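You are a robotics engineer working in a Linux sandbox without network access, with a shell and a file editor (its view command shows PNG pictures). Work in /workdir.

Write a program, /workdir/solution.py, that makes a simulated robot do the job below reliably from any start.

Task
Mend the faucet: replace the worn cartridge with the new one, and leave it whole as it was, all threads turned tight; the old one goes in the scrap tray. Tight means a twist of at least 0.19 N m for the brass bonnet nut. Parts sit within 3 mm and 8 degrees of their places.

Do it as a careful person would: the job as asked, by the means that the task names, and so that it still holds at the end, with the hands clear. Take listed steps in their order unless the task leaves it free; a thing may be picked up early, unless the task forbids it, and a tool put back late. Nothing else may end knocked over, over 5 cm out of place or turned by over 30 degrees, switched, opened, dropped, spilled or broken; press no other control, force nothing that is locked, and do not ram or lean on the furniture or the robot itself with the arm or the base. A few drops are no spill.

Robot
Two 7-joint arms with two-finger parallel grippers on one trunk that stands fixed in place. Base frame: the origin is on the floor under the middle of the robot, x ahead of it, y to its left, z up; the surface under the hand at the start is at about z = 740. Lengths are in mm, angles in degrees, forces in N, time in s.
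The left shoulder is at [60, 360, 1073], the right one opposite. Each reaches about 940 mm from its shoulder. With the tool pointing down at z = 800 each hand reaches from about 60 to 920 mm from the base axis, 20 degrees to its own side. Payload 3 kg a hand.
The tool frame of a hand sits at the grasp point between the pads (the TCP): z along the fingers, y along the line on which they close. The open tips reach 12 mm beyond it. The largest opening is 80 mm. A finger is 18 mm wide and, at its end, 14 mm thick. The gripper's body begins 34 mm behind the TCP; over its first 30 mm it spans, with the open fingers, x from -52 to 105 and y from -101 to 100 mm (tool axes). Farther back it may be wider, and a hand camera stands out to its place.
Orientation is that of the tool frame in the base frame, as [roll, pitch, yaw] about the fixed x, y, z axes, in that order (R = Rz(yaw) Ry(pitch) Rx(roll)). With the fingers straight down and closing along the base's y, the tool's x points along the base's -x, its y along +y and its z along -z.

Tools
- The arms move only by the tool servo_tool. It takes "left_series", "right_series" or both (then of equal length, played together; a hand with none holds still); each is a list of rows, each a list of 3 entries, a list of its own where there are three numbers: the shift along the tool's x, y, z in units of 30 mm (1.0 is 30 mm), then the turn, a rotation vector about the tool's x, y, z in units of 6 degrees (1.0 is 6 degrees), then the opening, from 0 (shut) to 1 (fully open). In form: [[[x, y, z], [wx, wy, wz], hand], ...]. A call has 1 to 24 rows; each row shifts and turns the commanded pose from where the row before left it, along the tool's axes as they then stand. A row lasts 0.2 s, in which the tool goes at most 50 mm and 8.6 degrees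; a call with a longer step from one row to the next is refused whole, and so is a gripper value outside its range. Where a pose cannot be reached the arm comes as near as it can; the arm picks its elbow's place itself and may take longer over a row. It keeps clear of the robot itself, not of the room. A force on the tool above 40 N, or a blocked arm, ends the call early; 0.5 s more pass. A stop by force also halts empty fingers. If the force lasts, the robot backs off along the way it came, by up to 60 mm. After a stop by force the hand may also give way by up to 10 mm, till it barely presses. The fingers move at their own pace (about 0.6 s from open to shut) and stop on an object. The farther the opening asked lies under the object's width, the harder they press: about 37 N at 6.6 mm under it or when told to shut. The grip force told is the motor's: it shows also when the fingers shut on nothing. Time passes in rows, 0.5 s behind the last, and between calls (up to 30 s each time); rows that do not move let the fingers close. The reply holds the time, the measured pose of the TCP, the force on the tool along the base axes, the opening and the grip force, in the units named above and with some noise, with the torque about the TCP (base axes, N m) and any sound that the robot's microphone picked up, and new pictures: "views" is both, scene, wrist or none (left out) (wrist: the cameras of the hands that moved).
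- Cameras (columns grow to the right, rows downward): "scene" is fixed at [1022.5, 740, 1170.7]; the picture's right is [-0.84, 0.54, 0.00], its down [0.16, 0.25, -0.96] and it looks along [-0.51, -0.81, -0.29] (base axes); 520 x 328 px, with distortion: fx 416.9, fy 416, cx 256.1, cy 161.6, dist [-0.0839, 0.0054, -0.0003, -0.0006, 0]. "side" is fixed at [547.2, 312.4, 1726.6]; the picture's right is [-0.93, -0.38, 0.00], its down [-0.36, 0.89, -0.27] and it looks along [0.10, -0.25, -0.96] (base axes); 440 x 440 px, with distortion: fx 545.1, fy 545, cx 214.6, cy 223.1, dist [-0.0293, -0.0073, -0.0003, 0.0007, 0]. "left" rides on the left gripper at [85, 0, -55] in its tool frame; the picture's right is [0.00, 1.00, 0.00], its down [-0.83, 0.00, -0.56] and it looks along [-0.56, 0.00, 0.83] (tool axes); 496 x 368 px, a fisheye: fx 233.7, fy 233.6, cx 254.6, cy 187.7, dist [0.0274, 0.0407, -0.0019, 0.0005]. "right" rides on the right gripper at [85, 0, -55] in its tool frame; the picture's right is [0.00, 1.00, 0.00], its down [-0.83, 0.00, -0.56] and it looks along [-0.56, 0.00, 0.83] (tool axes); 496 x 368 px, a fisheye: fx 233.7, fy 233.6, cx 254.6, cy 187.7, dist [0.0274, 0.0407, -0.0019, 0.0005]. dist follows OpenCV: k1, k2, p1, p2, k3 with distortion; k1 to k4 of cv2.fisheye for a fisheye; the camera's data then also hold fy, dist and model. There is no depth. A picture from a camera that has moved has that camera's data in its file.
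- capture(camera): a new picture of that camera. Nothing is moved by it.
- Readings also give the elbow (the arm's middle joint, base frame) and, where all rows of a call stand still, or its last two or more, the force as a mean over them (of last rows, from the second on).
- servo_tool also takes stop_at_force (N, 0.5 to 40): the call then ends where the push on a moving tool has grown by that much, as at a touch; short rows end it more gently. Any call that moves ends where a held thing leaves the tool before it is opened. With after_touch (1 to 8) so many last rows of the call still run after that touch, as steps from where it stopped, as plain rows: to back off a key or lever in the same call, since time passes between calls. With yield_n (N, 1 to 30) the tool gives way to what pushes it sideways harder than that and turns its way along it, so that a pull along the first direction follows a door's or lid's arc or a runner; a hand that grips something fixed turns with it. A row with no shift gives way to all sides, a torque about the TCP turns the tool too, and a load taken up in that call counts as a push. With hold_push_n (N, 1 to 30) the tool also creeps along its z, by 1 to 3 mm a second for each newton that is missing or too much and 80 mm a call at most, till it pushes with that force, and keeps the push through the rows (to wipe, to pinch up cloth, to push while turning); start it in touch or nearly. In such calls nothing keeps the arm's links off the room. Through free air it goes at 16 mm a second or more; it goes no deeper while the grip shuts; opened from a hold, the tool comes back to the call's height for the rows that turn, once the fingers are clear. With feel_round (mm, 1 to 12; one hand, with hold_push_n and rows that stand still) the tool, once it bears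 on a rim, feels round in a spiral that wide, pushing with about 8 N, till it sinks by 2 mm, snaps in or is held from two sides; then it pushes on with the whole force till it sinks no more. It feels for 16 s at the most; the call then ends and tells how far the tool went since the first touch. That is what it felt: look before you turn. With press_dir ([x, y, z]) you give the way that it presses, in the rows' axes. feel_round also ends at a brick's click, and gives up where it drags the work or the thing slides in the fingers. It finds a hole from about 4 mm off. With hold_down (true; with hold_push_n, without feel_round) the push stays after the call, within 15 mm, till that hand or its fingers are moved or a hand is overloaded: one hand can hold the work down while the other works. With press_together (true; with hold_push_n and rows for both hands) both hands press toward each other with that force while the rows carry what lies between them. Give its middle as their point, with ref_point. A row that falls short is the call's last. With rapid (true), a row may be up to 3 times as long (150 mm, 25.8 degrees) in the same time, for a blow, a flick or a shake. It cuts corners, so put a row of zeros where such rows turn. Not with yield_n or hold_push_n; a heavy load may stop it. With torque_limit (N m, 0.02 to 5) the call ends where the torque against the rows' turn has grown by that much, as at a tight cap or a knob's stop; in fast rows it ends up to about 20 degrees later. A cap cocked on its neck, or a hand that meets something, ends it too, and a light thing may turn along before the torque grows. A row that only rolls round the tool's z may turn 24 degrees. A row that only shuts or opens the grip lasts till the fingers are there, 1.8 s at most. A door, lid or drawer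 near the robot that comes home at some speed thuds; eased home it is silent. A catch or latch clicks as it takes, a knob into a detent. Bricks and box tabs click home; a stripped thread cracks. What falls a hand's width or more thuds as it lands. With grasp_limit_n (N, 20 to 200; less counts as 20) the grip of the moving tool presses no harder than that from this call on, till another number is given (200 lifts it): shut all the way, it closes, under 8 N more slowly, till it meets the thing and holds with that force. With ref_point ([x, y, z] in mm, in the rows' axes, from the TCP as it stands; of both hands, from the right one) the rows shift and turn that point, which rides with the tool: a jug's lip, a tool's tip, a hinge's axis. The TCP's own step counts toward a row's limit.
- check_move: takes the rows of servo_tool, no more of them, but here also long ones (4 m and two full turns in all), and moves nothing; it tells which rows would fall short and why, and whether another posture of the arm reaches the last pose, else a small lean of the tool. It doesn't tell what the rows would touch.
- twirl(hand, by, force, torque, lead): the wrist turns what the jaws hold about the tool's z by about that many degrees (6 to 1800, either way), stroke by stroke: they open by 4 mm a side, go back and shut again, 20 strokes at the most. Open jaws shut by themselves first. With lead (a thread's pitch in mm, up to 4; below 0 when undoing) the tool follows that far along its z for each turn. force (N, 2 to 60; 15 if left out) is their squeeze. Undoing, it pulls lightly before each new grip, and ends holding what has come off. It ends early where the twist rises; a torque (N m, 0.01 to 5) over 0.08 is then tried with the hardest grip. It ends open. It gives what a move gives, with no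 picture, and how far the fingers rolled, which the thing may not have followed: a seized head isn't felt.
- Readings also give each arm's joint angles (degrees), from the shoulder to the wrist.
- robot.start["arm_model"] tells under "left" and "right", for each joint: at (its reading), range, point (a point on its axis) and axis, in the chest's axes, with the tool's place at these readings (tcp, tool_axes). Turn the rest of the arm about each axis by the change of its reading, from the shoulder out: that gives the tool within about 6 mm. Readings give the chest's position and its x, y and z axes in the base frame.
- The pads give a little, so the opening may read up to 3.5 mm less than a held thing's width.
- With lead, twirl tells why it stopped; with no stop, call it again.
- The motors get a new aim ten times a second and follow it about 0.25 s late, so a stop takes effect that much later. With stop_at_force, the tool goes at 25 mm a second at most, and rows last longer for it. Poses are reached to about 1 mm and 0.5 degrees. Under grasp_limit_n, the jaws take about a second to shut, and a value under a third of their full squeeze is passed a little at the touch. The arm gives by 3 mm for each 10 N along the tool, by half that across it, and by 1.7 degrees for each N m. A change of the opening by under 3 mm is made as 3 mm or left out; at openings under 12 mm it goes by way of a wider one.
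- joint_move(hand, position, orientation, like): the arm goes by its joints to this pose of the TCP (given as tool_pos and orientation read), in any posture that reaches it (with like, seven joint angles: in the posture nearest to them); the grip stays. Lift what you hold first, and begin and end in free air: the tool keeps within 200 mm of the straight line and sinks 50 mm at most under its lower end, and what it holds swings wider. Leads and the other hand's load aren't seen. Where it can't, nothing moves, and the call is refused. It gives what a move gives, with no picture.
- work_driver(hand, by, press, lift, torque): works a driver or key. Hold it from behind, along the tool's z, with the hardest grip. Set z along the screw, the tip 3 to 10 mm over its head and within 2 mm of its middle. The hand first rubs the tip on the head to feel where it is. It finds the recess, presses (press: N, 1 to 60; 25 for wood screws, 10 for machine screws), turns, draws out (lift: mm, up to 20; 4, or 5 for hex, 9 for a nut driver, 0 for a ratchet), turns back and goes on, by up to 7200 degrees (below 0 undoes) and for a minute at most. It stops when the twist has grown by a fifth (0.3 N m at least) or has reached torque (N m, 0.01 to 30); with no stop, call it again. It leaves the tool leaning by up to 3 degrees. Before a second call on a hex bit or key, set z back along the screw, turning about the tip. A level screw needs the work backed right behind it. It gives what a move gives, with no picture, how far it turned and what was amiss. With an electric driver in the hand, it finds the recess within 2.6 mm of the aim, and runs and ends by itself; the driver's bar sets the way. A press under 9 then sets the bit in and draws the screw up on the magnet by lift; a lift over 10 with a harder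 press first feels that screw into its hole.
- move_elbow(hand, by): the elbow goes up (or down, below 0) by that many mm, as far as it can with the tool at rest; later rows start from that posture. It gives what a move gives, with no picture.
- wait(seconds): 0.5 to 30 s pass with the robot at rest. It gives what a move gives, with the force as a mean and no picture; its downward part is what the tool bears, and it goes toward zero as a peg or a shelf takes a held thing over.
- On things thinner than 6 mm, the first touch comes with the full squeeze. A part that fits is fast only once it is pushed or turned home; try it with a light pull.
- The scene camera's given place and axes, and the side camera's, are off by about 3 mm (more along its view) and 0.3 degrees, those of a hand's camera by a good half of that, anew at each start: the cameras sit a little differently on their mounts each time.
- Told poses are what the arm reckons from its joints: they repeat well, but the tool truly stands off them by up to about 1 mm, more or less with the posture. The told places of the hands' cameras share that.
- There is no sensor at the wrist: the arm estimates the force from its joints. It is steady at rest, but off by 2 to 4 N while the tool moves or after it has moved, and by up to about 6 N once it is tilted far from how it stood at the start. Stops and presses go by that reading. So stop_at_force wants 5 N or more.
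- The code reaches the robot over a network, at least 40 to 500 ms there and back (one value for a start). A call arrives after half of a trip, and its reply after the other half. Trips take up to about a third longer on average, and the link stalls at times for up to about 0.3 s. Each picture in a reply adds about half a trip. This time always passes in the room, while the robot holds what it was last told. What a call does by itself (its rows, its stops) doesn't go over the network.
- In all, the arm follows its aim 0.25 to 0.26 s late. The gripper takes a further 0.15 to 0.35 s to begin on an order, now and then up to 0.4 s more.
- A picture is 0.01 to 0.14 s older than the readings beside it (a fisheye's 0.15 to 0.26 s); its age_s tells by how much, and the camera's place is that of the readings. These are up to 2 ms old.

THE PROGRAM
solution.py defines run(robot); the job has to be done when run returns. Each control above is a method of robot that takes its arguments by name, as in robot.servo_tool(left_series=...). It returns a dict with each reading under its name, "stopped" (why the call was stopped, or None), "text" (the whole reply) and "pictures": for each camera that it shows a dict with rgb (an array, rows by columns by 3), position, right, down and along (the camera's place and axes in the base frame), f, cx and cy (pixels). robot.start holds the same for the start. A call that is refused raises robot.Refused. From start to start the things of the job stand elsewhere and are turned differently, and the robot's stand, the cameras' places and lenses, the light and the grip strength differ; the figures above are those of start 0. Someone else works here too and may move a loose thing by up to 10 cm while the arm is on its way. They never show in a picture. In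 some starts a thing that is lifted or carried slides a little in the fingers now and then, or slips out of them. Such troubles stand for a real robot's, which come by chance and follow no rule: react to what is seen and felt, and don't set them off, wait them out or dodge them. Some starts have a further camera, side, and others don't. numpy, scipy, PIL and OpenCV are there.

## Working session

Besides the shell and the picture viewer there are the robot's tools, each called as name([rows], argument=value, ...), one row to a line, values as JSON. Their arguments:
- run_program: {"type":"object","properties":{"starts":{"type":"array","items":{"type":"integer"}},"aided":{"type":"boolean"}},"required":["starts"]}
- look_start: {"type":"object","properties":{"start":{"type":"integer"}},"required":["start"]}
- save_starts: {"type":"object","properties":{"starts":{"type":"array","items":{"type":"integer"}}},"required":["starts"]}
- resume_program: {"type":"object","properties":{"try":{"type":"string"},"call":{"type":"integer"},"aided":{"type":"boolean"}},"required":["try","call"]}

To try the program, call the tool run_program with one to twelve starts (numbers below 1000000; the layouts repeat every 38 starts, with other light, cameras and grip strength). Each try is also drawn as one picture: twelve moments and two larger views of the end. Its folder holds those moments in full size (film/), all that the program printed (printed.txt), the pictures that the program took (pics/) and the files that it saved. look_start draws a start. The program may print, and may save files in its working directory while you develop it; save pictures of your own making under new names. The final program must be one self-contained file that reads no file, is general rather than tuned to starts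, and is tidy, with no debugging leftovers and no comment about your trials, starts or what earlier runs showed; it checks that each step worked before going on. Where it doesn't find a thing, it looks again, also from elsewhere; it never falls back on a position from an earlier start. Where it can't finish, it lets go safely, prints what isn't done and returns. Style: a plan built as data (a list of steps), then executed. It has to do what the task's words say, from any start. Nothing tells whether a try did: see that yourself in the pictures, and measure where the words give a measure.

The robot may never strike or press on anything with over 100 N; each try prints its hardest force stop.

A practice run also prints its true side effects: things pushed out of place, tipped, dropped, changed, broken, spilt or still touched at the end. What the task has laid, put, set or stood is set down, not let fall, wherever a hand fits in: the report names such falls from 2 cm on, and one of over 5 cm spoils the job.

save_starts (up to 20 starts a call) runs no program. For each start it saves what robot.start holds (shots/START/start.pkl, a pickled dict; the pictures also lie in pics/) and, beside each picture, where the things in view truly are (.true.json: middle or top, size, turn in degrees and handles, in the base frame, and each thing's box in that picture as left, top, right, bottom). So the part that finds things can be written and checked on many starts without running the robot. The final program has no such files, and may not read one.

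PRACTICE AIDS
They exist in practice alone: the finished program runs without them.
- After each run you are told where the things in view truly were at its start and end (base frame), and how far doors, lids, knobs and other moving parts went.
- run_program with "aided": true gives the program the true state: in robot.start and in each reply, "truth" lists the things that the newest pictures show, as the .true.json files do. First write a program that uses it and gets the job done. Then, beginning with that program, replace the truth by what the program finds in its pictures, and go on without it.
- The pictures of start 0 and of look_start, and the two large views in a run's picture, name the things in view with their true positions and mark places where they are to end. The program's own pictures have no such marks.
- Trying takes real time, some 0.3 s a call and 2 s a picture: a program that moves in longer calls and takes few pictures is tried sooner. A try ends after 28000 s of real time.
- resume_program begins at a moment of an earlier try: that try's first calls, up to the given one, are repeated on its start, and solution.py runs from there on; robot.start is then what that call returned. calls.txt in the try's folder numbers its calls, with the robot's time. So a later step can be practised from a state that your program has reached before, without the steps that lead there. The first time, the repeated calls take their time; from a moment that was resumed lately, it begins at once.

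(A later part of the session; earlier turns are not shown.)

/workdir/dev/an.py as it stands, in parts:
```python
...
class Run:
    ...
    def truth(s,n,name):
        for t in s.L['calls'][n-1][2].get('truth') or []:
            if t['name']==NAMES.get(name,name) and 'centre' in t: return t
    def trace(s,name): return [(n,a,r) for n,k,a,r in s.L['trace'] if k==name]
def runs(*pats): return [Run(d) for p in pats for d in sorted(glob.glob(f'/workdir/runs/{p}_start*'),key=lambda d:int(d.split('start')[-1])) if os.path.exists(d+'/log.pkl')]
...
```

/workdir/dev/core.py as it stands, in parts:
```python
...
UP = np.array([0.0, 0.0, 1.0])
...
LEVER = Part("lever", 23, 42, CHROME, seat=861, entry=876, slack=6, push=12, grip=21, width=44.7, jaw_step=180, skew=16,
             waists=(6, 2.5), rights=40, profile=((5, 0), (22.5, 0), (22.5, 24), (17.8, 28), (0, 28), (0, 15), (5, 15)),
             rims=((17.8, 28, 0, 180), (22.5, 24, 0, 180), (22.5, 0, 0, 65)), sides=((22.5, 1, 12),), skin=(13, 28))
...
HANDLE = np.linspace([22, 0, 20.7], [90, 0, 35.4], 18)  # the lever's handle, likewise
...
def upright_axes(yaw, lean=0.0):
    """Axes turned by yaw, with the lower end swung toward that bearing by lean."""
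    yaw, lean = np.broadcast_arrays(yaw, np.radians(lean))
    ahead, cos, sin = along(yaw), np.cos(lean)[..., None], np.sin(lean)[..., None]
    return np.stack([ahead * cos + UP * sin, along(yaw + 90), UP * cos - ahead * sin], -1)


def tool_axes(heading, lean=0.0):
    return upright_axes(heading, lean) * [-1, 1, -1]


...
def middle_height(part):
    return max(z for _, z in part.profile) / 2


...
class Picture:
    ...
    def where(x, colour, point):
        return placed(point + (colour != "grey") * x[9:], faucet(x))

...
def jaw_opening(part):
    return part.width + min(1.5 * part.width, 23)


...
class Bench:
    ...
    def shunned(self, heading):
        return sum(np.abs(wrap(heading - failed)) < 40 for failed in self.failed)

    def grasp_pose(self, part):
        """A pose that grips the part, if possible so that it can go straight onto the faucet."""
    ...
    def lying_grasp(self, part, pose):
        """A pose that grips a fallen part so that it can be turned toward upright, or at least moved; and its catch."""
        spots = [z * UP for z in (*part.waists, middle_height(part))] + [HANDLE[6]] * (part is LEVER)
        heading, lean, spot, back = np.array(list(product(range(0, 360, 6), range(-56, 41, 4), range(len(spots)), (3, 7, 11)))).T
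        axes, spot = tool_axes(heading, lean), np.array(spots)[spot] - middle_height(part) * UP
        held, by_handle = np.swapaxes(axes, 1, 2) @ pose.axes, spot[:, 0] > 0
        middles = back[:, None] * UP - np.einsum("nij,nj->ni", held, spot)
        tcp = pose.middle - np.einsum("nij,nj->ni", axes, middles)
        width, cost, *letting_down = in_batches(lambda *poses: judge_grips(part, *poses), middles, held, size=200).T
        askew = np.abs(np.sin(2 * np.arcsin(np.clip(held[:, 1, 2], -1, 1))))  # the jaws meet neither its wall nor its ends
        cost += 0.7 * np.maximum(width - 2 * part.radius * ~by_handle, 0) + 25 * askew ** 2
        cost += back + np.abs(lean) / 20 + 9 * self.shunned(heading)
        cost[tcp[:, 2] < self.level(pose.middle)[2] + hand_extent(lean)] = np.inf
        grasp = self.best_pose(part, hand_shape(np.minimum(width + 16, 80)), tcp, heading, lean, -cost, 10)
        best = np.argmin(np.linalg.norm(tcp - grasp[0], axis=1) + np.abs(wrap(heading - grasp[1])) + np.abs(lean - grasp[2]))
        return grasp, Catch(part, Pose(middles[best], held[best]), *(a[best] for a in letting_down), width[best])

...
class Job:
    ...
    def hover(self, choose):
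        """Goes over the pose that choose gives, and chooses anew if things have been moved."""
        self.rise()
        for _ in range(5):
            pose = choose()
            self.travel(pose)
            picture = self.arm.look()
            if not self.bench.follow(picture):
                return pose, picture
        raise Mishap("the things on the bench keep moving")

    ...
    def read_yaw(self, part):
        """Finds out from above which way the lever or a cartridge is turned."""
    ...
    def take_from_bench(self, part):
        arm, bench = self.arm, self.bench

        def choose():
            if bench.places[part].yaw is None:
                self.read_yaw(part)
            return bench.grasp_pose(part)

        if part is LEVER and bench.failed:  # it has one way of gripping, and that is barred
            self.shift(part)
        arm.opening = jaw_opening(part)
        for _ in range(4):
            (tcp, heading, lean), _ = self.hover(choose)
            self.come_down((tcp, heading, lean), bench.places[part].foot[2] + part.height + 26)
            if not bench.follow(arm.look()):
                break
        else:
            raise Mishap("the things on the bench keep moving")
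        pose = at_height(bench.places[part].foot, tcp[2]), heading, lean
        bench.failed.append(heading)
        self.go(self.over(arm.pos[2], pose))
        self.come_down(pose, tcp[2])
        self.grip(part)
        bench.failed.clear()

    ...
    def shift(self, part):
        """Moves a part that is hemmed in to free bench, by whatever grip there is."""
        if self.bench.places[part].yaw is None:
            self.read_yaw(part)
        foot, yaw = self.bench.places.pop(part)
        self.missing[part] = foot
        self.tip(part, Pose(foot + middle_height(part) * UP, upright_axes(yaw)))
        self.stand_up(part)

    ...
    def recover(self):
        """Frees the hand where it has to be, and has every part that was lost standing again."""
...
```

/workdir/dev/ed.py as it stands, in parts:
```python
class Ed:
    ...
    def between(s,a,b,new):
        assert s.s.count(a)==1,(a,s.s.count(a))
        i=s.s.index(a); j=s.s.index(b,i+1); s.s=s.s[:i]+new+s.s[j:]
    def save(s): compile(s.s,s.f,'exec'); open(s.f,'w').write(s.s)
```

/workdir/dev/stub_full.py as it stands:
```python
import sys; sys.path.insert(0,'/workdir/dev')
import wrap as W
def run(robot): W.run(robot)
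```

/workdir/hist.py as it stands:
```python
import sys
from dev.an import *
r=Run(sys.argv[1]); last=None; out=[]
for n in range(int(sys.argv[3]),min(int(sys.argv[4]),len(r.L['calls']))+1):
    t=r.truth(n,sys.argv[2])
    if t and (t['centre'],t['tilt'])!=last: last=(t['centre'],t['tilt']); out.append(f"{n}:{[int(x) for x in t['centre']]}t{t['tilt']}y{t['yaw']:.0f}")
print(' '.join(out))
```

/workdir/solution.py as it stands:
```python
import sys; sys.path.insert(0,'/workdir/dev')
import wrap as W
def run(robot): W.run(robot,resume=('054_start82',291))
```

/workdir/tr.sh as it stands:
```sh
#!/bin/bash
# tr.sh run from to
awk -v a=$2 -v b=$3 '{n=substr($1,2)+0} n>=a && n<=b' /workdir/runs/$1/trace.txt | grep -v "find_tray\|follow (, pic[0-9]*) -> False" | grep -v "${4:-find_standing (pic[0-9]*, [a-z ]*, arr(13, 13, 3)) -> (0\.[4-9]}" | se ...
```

```bash
cd /workdir; python3 hist.py 056_start82 lever 291 400 | cut -c1-900;  ./tr.sh 056_start82 308 398 | grep -v "worn cartridge\|mv1[0-9] .*93[45]\.[0-9]\] \[[-0-9.]*, -\?0\.[0-9]," | sed 's/F\[[^]]*\] Tz[-0-9.]* //' | cut -c1-200 | head -90
```

```text
291:[664, -130, 760]t0y-132 314:[663, -130, 760]t0y-131 315:[661, -125, 760]t1y-124 316:[660, -126, 760]t0y-124 349:[658, -125, 760]t0y-123 350:[658, -124, 938]t0y-123 351:[660, -126, 925]t32y-127 352:[567, -168, 933]t12y9 353:[567, -169, 933]t12y9 354:[552, -194, 855]t12y9 355:[537, -221, 766]t12y8 356:[536, -222, 760]t10y8 357:[538, -220, 760]t0y11 386:[537, -219, 935]t0y10 387:[643, -36, 933]t0y-136 389:[644, -36, 934]t0y-137 390:[644, -37, 899]t1y-137 392:[644, -37, 881]t0y-137 393:[644, -36, 881]t0y-137 394:[643, -35, 879]t4y-135
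[308]    mv3 t584.9 [640.9, -157.9, 771.5] [179.9, 8.0, -116.1] g68.0 {'saf': 7} STOP row 2 : force 
[308] PRINT While trying to push the lever back on: something is in the way of the hand.
[308] STEP push the lever back on
[308] > lower_onto_faucet (, lever)
[308] > take (, lever)
[308] > shift (, lever)
[308] > tip (, lever, Pose([ 641.56 -155.88  754.  ] tilt0 top>0 x[0.67 0.74 0.  ]))
[309]    check_move None every row is in reach
[309] best_pose (, lever, 10) -> ([ 641.99 -157.22  756.65], -72.00, -28)
[309] lying_grasp (, lever, Pose([ 641.56 -155.88  754.  ] tilt0 top>0 x[0.67 0.74 0.  ])) -> (([ 641.99 -157.22  756.65], -72.00, -28), Catch(lever,[0. 0. 3.],up[ 0.47  0.   -0.88],lean-16,h21.3,w60.
[310]    mv5 t588.2 [631.1, -178.2, 934.0] [179.9, 8.0, -116.2] g75.9   
[312]    mv5 t594.5 [641.8, -157.0, 935.3] [-180.0, -28.1, 108.2] g75.9   
[313]    mv3 t595.9 [642.0, -157.2, 848.0] [179.9, -28.1, 108.2] g75.9   
[314]    mv23 t601.3 [642.3, -156.9, 756.4] [180.0, -28.0, 108.2] g75.9 {'saf': 7}  
[315]    mv1 t603.1 [642.5, -157.1, 755.9] [180.0, -28.0, 108.2] g45.1   
[316]    mv1 t604.5 [642.2, -157.3, 756.0] [-180.0, -27.7, 108.1] g76.0   
[316] > stand_up (, lever)
[316] > locate (, lever)
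[317]    mv6 t606.5 [641.1, -155.5, 934.4] [-180.0, -27.7, 108.1] g76.0   
[318]    mv4 t608.0 [642.2, -156.1, 935.2] [179.9, 0.1, 107.8] g76.0   
[319]    mv4 t609.6 [626.8, -113.0, 934.0] [179.9, 0.1, 113.5] g76.0   
[326] find_lying ((pic320, pic322, pic324, pic326), lever) -> (0.44, Pose([ 640.66 -154.12  753.49] tilt1 top>-101 x[0.56 0.83 0.02])) 5.9s
[326] > read_yaw (, lever)
[327]    mv4 t629.7 [640.4, -154.1, 934.7] [179.8, 0.3, 19.6] g68.1   
[334] find_standing (pic328, lever) -> (0.53, [ 640.56 -153.8   740.  ])
[334] find_standing (pic330, lever) -> (0.49, [ 641.02 -154.29  740.  ])
[334] find_standing (pic332, lever) -> (0.56, [ 640.32 -154.9   740.  ])
[334] find_standing (pic334, lever) -> (0.60, [ 640.19 -153.95  740.  ])
[334] peak_yaw (arr(360,)) -> 55.97
[334] best_pose (, lever, 15) -> ([ 640.19 -153.95  761.  ], 71.97, 0.00)
[335]    mv20 t648.1 [640.5, -154.2, 934.8] [-179.8, -0.1, -107.8] g68.1   
[337]    mv3 t650.1 [640.4, -153.4, 847.1] [180.0, -0.1, -107.8] g68.1   
[338]    mv10 t652.9 [640.3, -153.8, 808.0] [179.9, -0.1, -108.2] g68.1 {'saf': 7}  
[340]    mv1 t654.4 [640.2, -153.8, 808.1] [179.9, -0.1, -108.2] g68.1   
[341]    mv12 t657.5 [640.5, -154.3, 770.6] [179.8, -0.1, -108.2] g68.1 {'saf': 7} STOP row 12 : force 
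[342]    mv3 t658.8 [640.4, -154.0, 770.7] [179.9, -0.1, -108.2] g68.1 {'saf': 7} STOP row 3 : force 
[342] PRINT While trying to push the lever back on: something is in the way of the hand.
[342] STEP push the lever back on
[342] > lower_onto_faucet (, lever)
[342] > take (, lever)
[342] > shift (, lever)
[342] > tip (, lever, Pose([ 640.34 -154.03  754.  ] tilt0 top>0 x[0.56 0.83 0.  ]))
[343]    check_move None every row is in reach
[343] best_pose (, lever, 10) -> ([ 640.83 -155.54  756.54], -72.00, -32)
[343] lying_grasp (, lever, Pose([ 640.34 -154.03  754.  ] tilt0 top>0 x[0.56 0.83 0.  ])) -> (([ 640.83 -155.54  756.54], -72.00, -32), Catch(lever,[0. 0. 3.],up[ 0.53  0.   -0.85],lean-20,h21.2,w50.
[344]    mv5 t662.5 [640.0, -154.7, 934.9] [179.9, -0.1, -108.2] g68.1   
[345]    mv20 t667.3 [641.5, -155.9, 935.3] [179.8, -0.2, 107.9] g68.1   
[346]    mv6 t669.3 [641.4, -155.7, 935.4] [-180.0, -32.0, 108.3] g68.1   
[347]    mv3 t670.6 [640.6, -155.5, 847.2] [179.8, -32.0, 107.9] g68.1   
[348]    mv23 t676.0 [640.7, -156.7, 756.5] [179.9, -31.9, 107.8] g68.1 {'saf': 7}  
[349]    mv1 t677.9 [640.6, -156.7, 756.5] [-180.0, -31.9, 107.8] g45.3   
[349] > let_down ()
[350]    mv6 t679.9 [640.2, -156.0, 934.8] [-179.9, -31.9, 107.8] g45.3   
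[351]    mv5 t681.6 [641.9, -156.0, 935.4] [179.9, -0.2, 107.9] g45.3   
[351] best_pose (, lever, 20) -> ([ 570.97 -215.48  761.16], 60.00, -20.00)
[352]    mv19 t686.5 [602.5, -160.5, 934.6] [-179.9, -20.2, -120.0] g45.3   
[354]    mv3 t688.4 [587.9, -186.2, 856.2] [-179.9, -20.2, -120.1] g45.3   
[355]    mv24 t693.9 [572.4, -213.3, 767.9] [179.8, -19.8, -120.0] g45.3 {'saf': 7}  
[356]    mv8 t696.5 [571.8, -214.7, 760.7] [179.8, -20.0, -120.0] g45.3 {'saf': 7} STOP row 8 : force 
[357]    mv1 t697.8 [571.9, -214.7, 760.7] [179.8, -20.0, -120.0] g57.3   
[358]    mv6 t699.8 [571.9, -214.7, 760.7] [179.8, -20.0, -120.0] g57.3   
[359]    mv17 t703.9 [580.0, -199.7, 807.2] [179.8, -20.0, -120.0] g57.3   
[359] > stand_up (, lever)
[359] > locate (, lever)
[360]    mv4 t705.5 [602.5, -159.9, 936.1] [179.8, -19.9, -119.9] g57.3   
[361]    mv20 t710.3 [558.4, -171.1, 934.1] [179.7, 0.3, 111.0] g57.3   
[368] find_lying ((pic362, pic364, pic366, pic368), lever) -> (0.39, Pose([ 571.82 -213.14  752.98] tilt2 top>15 x[-0.98 -0.19  0.03])) 6.8s
[368] > read_yaw (, lever)
[369]    mv4 t731.1 [572.3, -213.1, 935.5] [179.9, -0.2, 16.0] g67.3   
[376] find_standing (pic370, lever) -> (0.47, [ 572.46 -212.87  740.  ])
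[376] find_standing (pic372, lever) -> (0.52, [ 572.43 -212.95  740.  ])
[376] find_standing (pic374, lever) -> (0.54, [ 571.82 -213.64  740.  ])
[376] find_standing (pic376, lever) -> (0.55, [ 571.91 -212.8   740.  ])
[376] peak_yaw (arr(360,)) -> 190.99
[376] best_pose (, lever, 15) -> ([ 571.91 -212.8   761.  ], 182.99, 0.00)
[377]    mv24 t750.5 [571.7, -213.1, 935.2] [179.8, 0.0, -77.6] g67.3   
[380]    mv3 t755.9 [572.3, -213.3, 847.8] [-179.8, 0.0, 2.9] g67.3   
[381]    mv10 t758.7 [572.0, -212.8, 808.0] [-179.9, 0.0, 2.9] g67.3 {'saf': 7}  
[383]    mv1 t760.2 [572.0, -212.8, 808.1] [-179.9, 0.0, 2.9] g67.3   
[384]    mv12 t763.4 [572.2, -213.8, 761.0] [179.6, 0.0, 2.9] g67.3 {'saf': 7}  
[384] > grip (, lever)
[385]    mv1 t765.2 [572.1, -213.9, 760.9] [179.7, 0.0, 2.9] g45.1   
[386]    mv5 t767.0 [571.4, -212.9, 935.5] [179.7, 0.0, 2.8] g45.1   
[387]    mv21 t772.0 [617.9, -60.1, 934.2] [-179.9, 0.0, -142.8] g45.1   
[388] find_held (pic388, Hold(lever,[ -0.  -0. -21.],p0.0,y8.0), [617.9 -60.1 934.2]) -> (0.49, [  0.1    0.02 -21.  ], -0.21) 0.6s
[388] peak_yaw (arr(360,)) -> 45.95
[388] Hold(lever,[  0.1    0.02 -21.  ],p-0.2,y9.0)
[389]    mv1 t773.9 [619.1, -60.2, 934.6] [-179.9, 0.0, -144.1] g45.1   
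[390]    mv9 t776.5 [618.6, -60.3, 900.6] [179.9, -0.5, -144.1] g45.1 {'saf': 7}  
[391]    mv1 t777.5 [618.6, -60.3, 900.4] [179.9, -0.5, -144.1] g45.1   
```

```bash
cd /workdir; cat > e1.py <<'EOF'
from dev.ed import Ed
e=Ed()
e.between('''        """A pose that grips a fallen part so that it can be turned''','''        middles = back[:, None]''','''        """A pose that grips a fallen part so that it can be turned toward upright, or at least moved; and its catch.

        A lever that is upright is taken by its handle.
        """
        by_handle = part is LEVER and pose.axes[2, 2] > UPRIGHT
        spots = HANDLE[5:12:3] if by_handle else np.outer([*part.waists, middle_height(part)], UP)
        heading, lean, spot, back = np.array(list(product(range(0, 360, 6), range(-56, 41, 4), range(3), (3, 7, 11)))).T
        axes = tool_axes(heading, lean)
        held = np.swapaxes(axes, 1, 2) @ pose.axes
''')
e.rep('''np.einsum("nij,nj->ni", held, spot)''','''np.einsum("nij,nj->ni", held, spots[spot] - middle_height(part) * UP)''')
e.rep('''width - 2 * part.radius * ~by_handle, 0)''','''width - (0 if by_handle else 2 * part.radius), 0)''')
e.rep('''else axes[2, 2]) > 0.985:''','''else axes[2, 2]) > UPRIGHT:''')
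e.rep('''UP = np.array([0.0, 0.0, 1.0])
''','''UP = np.array([0.0, 0.0, 1.0])
UPRIGHT = 0.985  # the cosine of the most that a standing part may seem to tilt
''')
e.rep('''"""Moves a part that is hemmed in to free bench, by whatever grip there is."""''','''"""Moves a part that is hemmed in to free bench, by another grip than its usual one."""''')
e.save()
EOF
python3 e1.py; grep -n -A24 "def lying_grasp" dev/core.py
```

```text
927:    def lying_grasp(self, part, pose):
928-        """A pose that grips a fallen part so that it can be turned toward upright, or at least moved; and its catch.
929-
930-        A lever that is upright is taken by its handle.
931-        """
932-        by_handle = part is LEVER and pose.axes[2, 2] > UPRIGHT
933-        spots = HANDLE[5:12:3] if by_handle else np.outer([*part.waists, middle_height(part)], UP)
934-        heading, lean, spot, back = np.array(list(product(range(0, 360, 6), range(-56, 41, 4), range(3), (3, 7, 11)))).T
935-        axes = tool_axes(heading, lean)
936-        held = np.swapaxes(axes, 1, 2) @ pose.axes
937-        middles = back[:, None] * UP - np.einsum("nij,nj->ni", held, spots[spot] - middle_height(part) * UP)
938-        tcp = pose.middle - np.einsum("nij,nj->ni", axes, middles)
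939-        width, cost, *letting_down = in_batches(lambda *poses: judge_grips(part, *poses), middles, held, size=200).T
940-        askew = np.abs(np.sin(2 * np.arcsin(np.clip(held[:, 1, 2], -1, 1))))  # the jaws meet neither its wall nor its ends
941-        cost += 0.7 * np.maximum(width - (0 if by_handle else 2 * part.radius), 0) + 25 * askew ** 2
942-        cost += back + np.abs(lean) / 20 + 9 * self.shunned(heading)
943-        cost[tcp[:, 2] < self.level(pose.middle)[2] + hand_extent(lean)] = np.inf
944-        grasp = self.best_pose(part, hand_shape(np.minimum(width + 16, 80)), tcp, heading, lean, -cost, 10)
945-        best = np.argmin(np.linalg.norm(tcp - grasp[0], axis=1) + np.abs(wrap(heading - grasp[1])) + np.abs(lean - grasp[2]))
946-        return grasp, Catch(part, Pose(middles[best], held[best]), *(a[best] for a in letting_down), width[best])
947-
948-    def free_spots(self, part, radius):
949-        """Spots near the faucet with that much free bench round them, and their merit.
950-
951-        What can roll is kept away from the bench's edge.
```

resume_program(try="054_start82", call=291, aided=true)

```text
start 82: the program ran to its end; ended at 726 s after 83 calls; force stops 0; side effects: none; picture: runs/057_start82/film.png
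truly, at the start (base frame, mm): new cartridge middle [476.0, 3.0, 777.0], turned 50.0 degrees; faucet lever middle [644.0, -35.0, 879.0], turned -135.0 degrees; chrome dome middle [619.0, -60.0, 834.0], turned -135.0 degrees; scrap tray top [560.0, 105.0, 744.0], turned -141.0 degrees; scrap tray middle [560.0, 105.0, 752.0], turned -141.0 degrees; blue liner tile middle [745.0, 250.0, 748.0], turned -45.0 degrees; green tile middle [764.0, 320.0, 745.0], turned -135.0 degrees; faucet leaflet middle [866.0, -166.0, 873.0], turned -120.0 degrees; patterned tile middle [820.0, 264.0, 745.0], turned 45.0 degrees
truly, at the end (base frame, mm): new cartridge middle [620.0, -61.0, 839.0], turned -135.0 degrees; faucet lever middle [644.0, -35.0, 879.0], turned -135.0 degrees; chrome dome middle [619.0, -60.0, 834.0], turned -135.0 degrees; worn cartridge middle [562.0, 105.0, 781.0], turned -100.0 degrees; scrap tray top [560.0, 105.0, 744.0], turned -141.0 degrees; faucet leaflet middle [866.0, -166.0, 873.0], turned -120.0 degrees; scrap tray middle [560.0, 105.0, 752.0], turned -141.0 degrees; blue liner tile middle [841.0, 155.0, 748.0], turned -45.0 degrees
[308] While trying to push the lever back on: something is in the way of the hand.
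[331] While trying to push the lever back on: there is no room for the hand with the lever.
[374] The faucet is mended.
```

```bash
cd /workdir; python3 hist.py 057_start82 lever 291 400 | cut -c1-900;  ./tr.sh 057_start82 308 350 | grep -v "worn cartridge\|mv1[0-9] .*93[45]\.[0-9]\] \[[-0-9.]*, -\?0\.[0-9]," | sed 's/F\[[^]]*\] Tz[-0-9.]* //' | cut -c1-230 | head -60
```

```text
291:[664, -130, 760]t0y-132 313:[663, -136, 758]t9y-152 314:[661, -145, 758]t8y-164 315:[659, -146, 760]t0y-163 335:[684, -144, 762]t2y152 336:[685, -144, 760]t0y152 362:[701, -161, 935]t0y151 363:[643, -37, 934]t0y-136 365:[642, -36, 935]t1y-134 366:[642, -35, 900]t0y-134 368:[643, -35, 881]t1y-134 369:[643, -35, 881]t0y-134 370:[644, -35, 879]t4y-135
[308]    mv3 t584.9 [640.7, -157.4, 771.2] [179.8, 7.9, -115.8] g68.0 {'saf': 7} STOP row 2 : force 
[308] PRINT While trying to push the lever back on: something is in the way of the hand.
[308] STEP push the lever back on
[308] > lower_onto_faucet (, lever)
[308] > take (, lever)
[308] > shift (, lever)
[308] > tip (, lever, Pose([ 641.2 -155.7  754. ] tilt0 top>0 x[0.67 0.74 0.  ]))
[308] best_pose (, lever, 10) -> ([ 686.16 -106.85  781.18], 168.00, 4)
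[308] lying_grasp (, lever, Pose([ 641.2 -155.7  754. ] tilt0 top>0 x[0.67 0.74 0.  ])) -> (([ 686.16 -106.85  781.18], 168.00, 4), Catch(lever,[-31.83  57.13  29.48],up[-0.07  0.   -1.  ],lean0,h45.0
[309]    mv5 t588.0 [630.8, -178.5, 934.6] [179.9, 7.9, -115.8] g72.9   
[310]    mv15 t591.7 [696.5, -108.8, 936.0] [179.8, 3.9, -12.2] g72.9   
[311]    mv3 t593.1 [690.0, -107.3, 846.5] [179.8, 3.9, -12.2] g72.9   
[312]    mv17 t597.3 [686.4, -107.3, 781.5] [-179.8, 3.9, -11.9] g72.9 {'saf': 7}  
[313]    mv1 t599.2 [686.5, -107.0, 781.0] [-179.9, 3.9, -11.9] g0.0   
[314]    mv1 t600.8 [686.5, -106.9, 781.3] [-179.9, 3.9, -11.9] g72.3   
[314] > stand_up (, lever)
[314] > locate (, lever)
[315]    mv5 t602.6 [696.9, -109.4, 934.7] [-179.9, 3.9, -11.8] g72.3   
[316]    mv7 t604.8 [683.9, -141.2, 934.9] [-179.9, -0.2, 19.3] g72.3   
[323] find_lying ((pic317, pic319, pic321, pic323), lever) -> (0.44, Pose([ 625.83 -155.96  753.06] tilt1 top>-99 x[0.96 0.29 0.01])) 5.8s
[323] > read_yaw (, lever)
[324]    mv4 t624.6 [626.3, -156.1, 934.5] [-180.0, 0.1, 110.1] g67.3   
[331] find_standing (pic325, lever) -> (0.60, [ 625.29 -155.89  740.  ])
[331] find_standing (pic327, lever) -> (0.58, [ 625.41 -156.46  740.  ])
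[331] find_standing (pic329, lever) -> (0.43, [ 625.99 -156.25  740.  ])
[331] find_standing (pic331, lever) -> (0.48, [ 625.56 -155.92  740.  ])
[331] peak_yaw (arr(360,)) -> 16.06
[331] PRINT While trying to push the lever back on: there is no room for the hand with the lever.
[331] STEP push the lever back on
[331] > lower_onto_faucet (, lever)
[331] > take (, lever)
[331] > shift (, lever)
[331] > tip (, lever, Pose([ 625.56 -155.92  754.  ] tilt0 top>0 x[0.96 0.28 0.  ]))
[331] best_pose (, lever, 10) -> ([ 688.8  -137.55  773.2 ], 150.00, -4)
[331] lying_grasp (, lever, Pose([ 625.56 -155.92  754.  ] tilt0 top>0 x[0.96 0.28 0.  ])) -> (([ 688.8  -137.55  773.2 ], 150.00, -4), Catch(lever,[-46.82  47.53  15.98],up[ 0.07  0.   -1.  ],lean0,h
[332]    mv8 t641.9 [679.8, -132.5, 934.9] [180.0, -3.8, -30.2] g61.3   
[333]    mv3 t643.2 [684.1, -134.8, 847.2] [-179.9, -3.8, -30.0] g61.3   
[334]    mv19 t647.8 [688.4, -137.2, 773.2] [-179.9, -3.8, -30.0] g61.3 {'saf': 7}  
[335]    mv1 t649.8 [694.9, -150.1, 775.0] [179.4, -4.8, -29.4] g17.7   
[336]    mv1 t652.0 [695.1, -150.0, 775.0] [179.4, -4.8, -29.4] g61.5   
[336] > stand_up (, lever)
[336] > locate (, lever)
[337]    mv5 t653.8 [679.0, -131.8, 934.1] [180.0, -4.1, -29.9] g61.5   
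[338]    mv9 t656.4 [667.2, -140.7, 935.0] [180.0, -0.2, 19.7] g61.5   
[345] find_lying ((pic339, pic341, pic343, pic345), lever) -> (0.36, Pose([ 654.49 -127.68  753.05] tilt1 top>-155 x[ 0.88 -0.47  0.01])) 5.7s
[345] > read_yaw (, lever)
[346]    mv4 t676.1 [654.1, -127.4, 934.5] [179.8, -0.1, 111.3] g67.5   
```

```bash
cd /workdir; cat > e1.py <<'EOF'
from dev.ed import Ed
e=Ed()
e.between('''        """A pose that grips a fallen part so that it can be turned''','''        heading, lean, spot, back =''','''        """A pose that grips a fallen part so that it can be turned toward upright, or at least moved; and its catch."""
        spots = np.outer([*part.waists, middle_height(part)], UP)
        if part is LEVER and pose.axes[2, 2] > UPRIGHT:  # its handle and the top of its cap may be free
            spots[:2] = HANDLE[6], 20 * UP
''')
e.rep('''width - (0 if by_handle else 2 * part.radius), 0)''','''width - np.where(spots[spot, 0], 0, 2 * part.radius), 0)''')
e.rep('''    def lying_grasp(self, part, pose):
''','''    def hemmed_in(self, part):
        """Whether the part's usual grips have no room, or the best of them has been tried in vain."""
        try:
            return self.shunned(self.grasp_pose(part)[1]) > 0
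        except Mishap:
            return True

    def lying_grasp(self, part, pose):
''')
e.between('''        def choose():
            if bench.places[part].yaw is None:''','''        for _ in range(4):
            (tcp, heading, lean), _ = self.hover(choose)''','''        def choose():
            for shifts_left in (2, 1, 0):
                if bench.places[part].yaw is None:
                    self.read_yaw(part)
                if not shifts_left or not bench.hemmed_in(part):
                    arm.opening = jaw_opening(part)
                    return bench.grasp_pose(part)
                self.shift(part)

''')
e.rep('''        if self.bench.places[part].yaw is None:
            self.read_yaw(part)
        foot, yaw = self.bench.places.pop(part)
''','''        foot, yaw = self.bench.places.pop(part)
''')
e.rep('''        for _ in range(4):
            try:
                job.recover()''','''        for _ in range(5):
            try:
                job.recover()''')
e.save()
EOF
python3 e1.py; grep -n -A28 "def take_from_bench" dev/core.py
```

```text
1238:    def take_from_bench(self, part):
1239-        arm, bench = self.arm, self.bench
1240-
1241-        def choose():
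1242-            for shifts_left in (2, 1, 0):
1243-                if bench.places[part].yaw is None:
1244-                    self.read_yaw(part)
1245-                if not shifts_left or not bench.hemmed_in(part):
1246-                    arm.opening = jaw_opening(part)
1247-                    return bench.grasp_pose(part)
1248-                self.shift(part)
1249-
1250-        for _ in range(4):
1251-            (tcp, heading, lean), _ = self.hover(choose)
1252-            self.come_down((tcp, heading, lean), bench.places[part].foot[2] + part.height + 26)
1253-            if not bench.follow(arm.look()):
1254-                break
1255-        else:
1256-            raise Mishap("the things on the bench keep moving")
1257-        pose = at_height(bench.places[part].foot, tcp[2]), heading, lean
1258-        bench.failed.append(heading)
1259-        self.go(self.over(arm.pos[2], pose))
1260-        self.come_down(pose, tcp[2])
1261-        self.grip(part)
1262-        bench.failed.clear()
1263-
1264-    def take(self, part):
1265-        """Has the part in the jaws, clear of the bench."""
1266-        if self.hold and self.hold.part is not part:
```

resume_program(try="054_start82", call=291, aided=true)

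```text
start 82: the program ran to its end; ended at 693 s after 69 calls; force stops 0; side effects: none; picture: runs/058_start82/film.png
truly, at the start (base frame, mm): new cartridge middle [476.0, 3.0, 777.0], turned 50.0 degrees; faucet lever middle [644.0, -35.0, 879.0], turned -135.0 degrees; chrome dome middle [619.0, -60.0, 834.0], turned -135.0 degrees; scrap tray top [560.0, 105.0, 744.0], turned -141.0 degrees; scrap tray middle [560.0, 105.0, 752.0], turned -141.0 degrees; blue liner tile middle [745.0, 250.0, 748.0], turned -45.0 degrees; green tile middle [764.0, 320.0, 745.0], turned -135.0 degrees; faucet leaflet middle [866.0, -166.0, 873.0], turned -120.0 degrees; patterned tile middle [820.0, 264.0, 745.0], turned 45.0 degrees
truly, at the end (base frame, mm): new cartridge middle [620.0, -62.0, 839.0], turned -135.0 degrees; faucet lever middle [644.0, -35.0, 879.0], turned -135.0 degrees; chrome dome middle [619.0, -60.0, 834.0], turned -135.0 degrees; worn cartridge middle [562.0, 105.0, 781.0], turned -100.0 degrees; scrap tray top [560.0, 105.0, 744.0], turned -141.0 degrees; faucet leaflet middle [866.0, -166.0, 873.0], turned -120.0 degrees; scrap tray middle [560.0, 105.0, 752.0], turned -141.0 degrees; blue liner tile middle [841.0, 155.0, 748.0], turned -45.0 degrees
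[308] While trying to push the lever back on: something is in the way of the hand.
[360] The faucet is mended.
```

```bash
cd /workdir; python3 hist.py 058_start82 lever 291 400 | cut -c1-900;  ./tr.sh 058_start82 308 324 | grep -v "worn cartridge\|mv1[0-9] .*93[45]\.[0-9]\] \[[-0-9.]*, -\?0\.[0-9]," | sed 's/F\[[^]]*\] Tz[-0-9.]* //' | cut -c1-230 | head -60; cp dev/stub_full.py solution.py
```

```text
291:[664, -130, 760]t0y-132 313:[664, -129, 760]t0y-130 314:[662, -118, 932]t0y-130 315:[439, -59, 933]t4y-47 317:[438, -59, 855]t4y-46 318:[439, -59, 769]t4y-46 319:[439, -59, 760]t0y-46 347:[438, -59, 760]t0y-46 348:[439, -60, 933]t0y-46 349:[643, -35, 934]t0y-135 351:[644, -35, 934]t1y-136 352:[642, -36, 900]t1y-136 353:[642, -36, 898]t1y-136 354:[644, -36, 881]t0y-136 355:[643, -36, 881]t0y-136 356:[644, -35, 879]t4y-135
[308]    mv3 t584.9 [640.4, -157.4, 771.5] [179.9, 7.7, -116.0] g68.0 {'saf': 7} STOP row 2 : force 
[308] PRINT While trying to push the lever back on: something is in the way of the hand.
[308] STEP push the lever back on
[308] > lower_onto_faucet (, lever)
[308] > take (, lever)
[309]    mv5 t586.7 [630.6, -177.9, 934.7] [-180.0, 7.8, -116.1] g68.0   
[309] best_pose (, lever, 15) -> ([ 641.41 -155.82  761.  ], 63.95, 8.00)
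[309] > shift (, lever)
[309] > tip (, lever, Pose([ 641.41 -155.82  754.  ] tilt0 top>0 x[0.67 0.74 0.  ]))
[309] best_pose (, lever, 10) -> ([ 641.38 -155.62  762.99], 96.00, -4)
[309] lying_grasp (, lever, Pose([ 641.41 -155.82  754.  ] tilt0 top>0 x[0.67 0.74 0.  ])) -> (([ 641.38 -155.62  762.99], 96.00, -4), Catch(lever,[-0.42  0.    8.99],up[ 0.07  0.   -1.  ],lean0,h24.5
[310]    mv6 t590.2 [641.0, -143.7, 935.1] [179.8, -4.0, -83.9] g60.9   
[311]    mv3 t591.5 [640.3, -150.3, 846.3] [179.8, -4.0, -84.0] g60.9   
[312]    mv22 t596.7 [641.2, -155.3, 763.6] [-179.8, -4.0, -84.0] g60.9 {'saf': 7}  
[313]    mv1 t598.1 [641.3, -155.3, 763.6] [-179.8, -4.0, -84.0] g45.3   
[313] > let_down ()
[314]    mv5 t599.9 [639.7, -144.4, 935.7] [-179.9, -4.0, -84.0] g45.3   
[314] best_pose (, lever, 20) -> ([462.88 -84.37 764.52], 180.00, 0.00)
[317]    mv3 t605.4 [462.6, -84.1, 856.8] [-179.9, 0.0, 0.2] g45.3   
[318]    mv22 t610.6 [463.5, -84.0, 770.8] [-179.9, 0.1, 0.2] g45.3 {'saf': 7}  
[319]    mv8 t613.1 [463.6, -84.0, 763.4] [-179.8, -0.2, 0.2] g45.3 {'saf': 7} STOP row 8 : force 
[320]    mv1 t614.2 [463.7, -84.0, 763.4] [-179.8, -0.2, 0.2] g57.3   
[321]    mv6 t616.2 [463.6, -84.0, 763.4] [-179.8, -0.2, 0.2] g57.3   
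[322]    mv17 t620.4 [462.9, -84.1, 813.1] [179.7, -0.3, 0.2] g57.3   
[322] > stand_up (, lever)
[322] > locate (, lever)
[323]    mv4 t621.9 [462.8, -84.8, 934.3] [179.8, 0.1, -0.3] g57.3   
[324]    mv7 t624.1 [500.7, -58.8, 934.6] [-179.9, 0.3, 34.1] g57.3   
```

```bash
cd /workdir; cat > t50.py <<'EOF'
from dev.an import *
import re
for r in runs('029','030','031','032','035','037','040','051','054'):
    if 'bench' not in r.L: continue
    f=r.L['bench']['faucet']; side=r.L['side']; C=r.L['calls']; tr=open(r.d+'/trace.txt').read()
    for n,c in enumerate(C,1):
        st=c[2].get('stopped') or ''
        if 'left the tool' in st:
            name=re.findall(r'\[(\d+)\] > (?:grip|tip) \(, ([a-z ]+)',tr); name=[b for a,b in name if int(a)<=n][-1]
            prev=[x for x in C[:n-1] if side+'_tool_pos' in x[2]][-1][2][side+'_tool_pos']; pos=c[2][side+'_tool_pos']
            rows=c[1][side+'_series']; v=np.linalg.norm(rows[0][0])*30/0.2
            loc=lambda p:((np.array(p)-f.foot)@upright_axes(f.yaw)).round().astype(int).tolist()
            later=[(k,r.truth(k,name)) for k in range(n+1,min(n+14,len(C)+1))]; later=[t for k,t in later if t]
            print(r.name,n,name,'from',loc(prev),'at',loc(pos),f'v{v:.0f}',re.findall(r'row (\d+)',st),len(rows),'->',(loc(later[-1]['centre']),later[-1]['tilt']) if later else None)
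EOF
python3 t50.py
```

```text
029_start2 38 lever from [-98, 128, 935] at [-93, 131, 856] v132 ['3'] 3 -> ([-190, 85, 751], 177)
029_start31 33 lever from [1, 0, 934] at [-85, 137, 935] v161 ['6'] 6 -> ([-168, 83, 753], 174)
029_start31 93 nut from [1, 0, 936] at [-127, -26, 935] v164 ['5'] 5 -> ([-126, 5, 765], 90)
031_start8 177 ring from [41, -144, 934] at [22, -79, 935] v58 ['6'] 14 -> ([24, -92, 745], 0)
035_start5 41 new cartridge from [-83, 172, 804] at [-83, 172, 922] v164 ['4'] 4 -> ([91, 286, 19], 90)
035_start22 42 new cartridge from [-108, 74, 804] at [-108, 75, 935] v164 ['4'] 4 -> ([-50, 145, 755], 109)
040_start6 201 nut from [-144, 127, 772] at [-143, 126, 889] v163 ['4'] 5 -> ([-134, 128, 761], 0)
051_start40 104 nut from [1, 0, 854] at [0, 0, 935] v134 ['3'] 3 -> ([0, 0, 837], 0)
051_start40 127 nut from [-110, 59, 867] at [-110, 60, 846] v20 ['6'] 23 -> ([-137, 77, 765], 90)
051_start40 152 nut from [-136, 50, 867] at [-135, 51, 838] v20 ['8'] 22 -> ([1589, -102, 25], 90)
051_start73 163 new cartridge from [-57, 85, 935] at [-45, 67, 934] v24 ['5'] 22 -> ([-50, 139, 756], 90)
051_start75 294 lever from [-111, -109, 761] at [-111, -109, 912] v174 ['5'] 5 -> ([-84, -108, 760], 0)
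054_start76 165 new cartridge from [-92, 138, 804] at [-92, 138, 922] v164 ['4'] 4 -> ([-88, 138, 777], 0)
```

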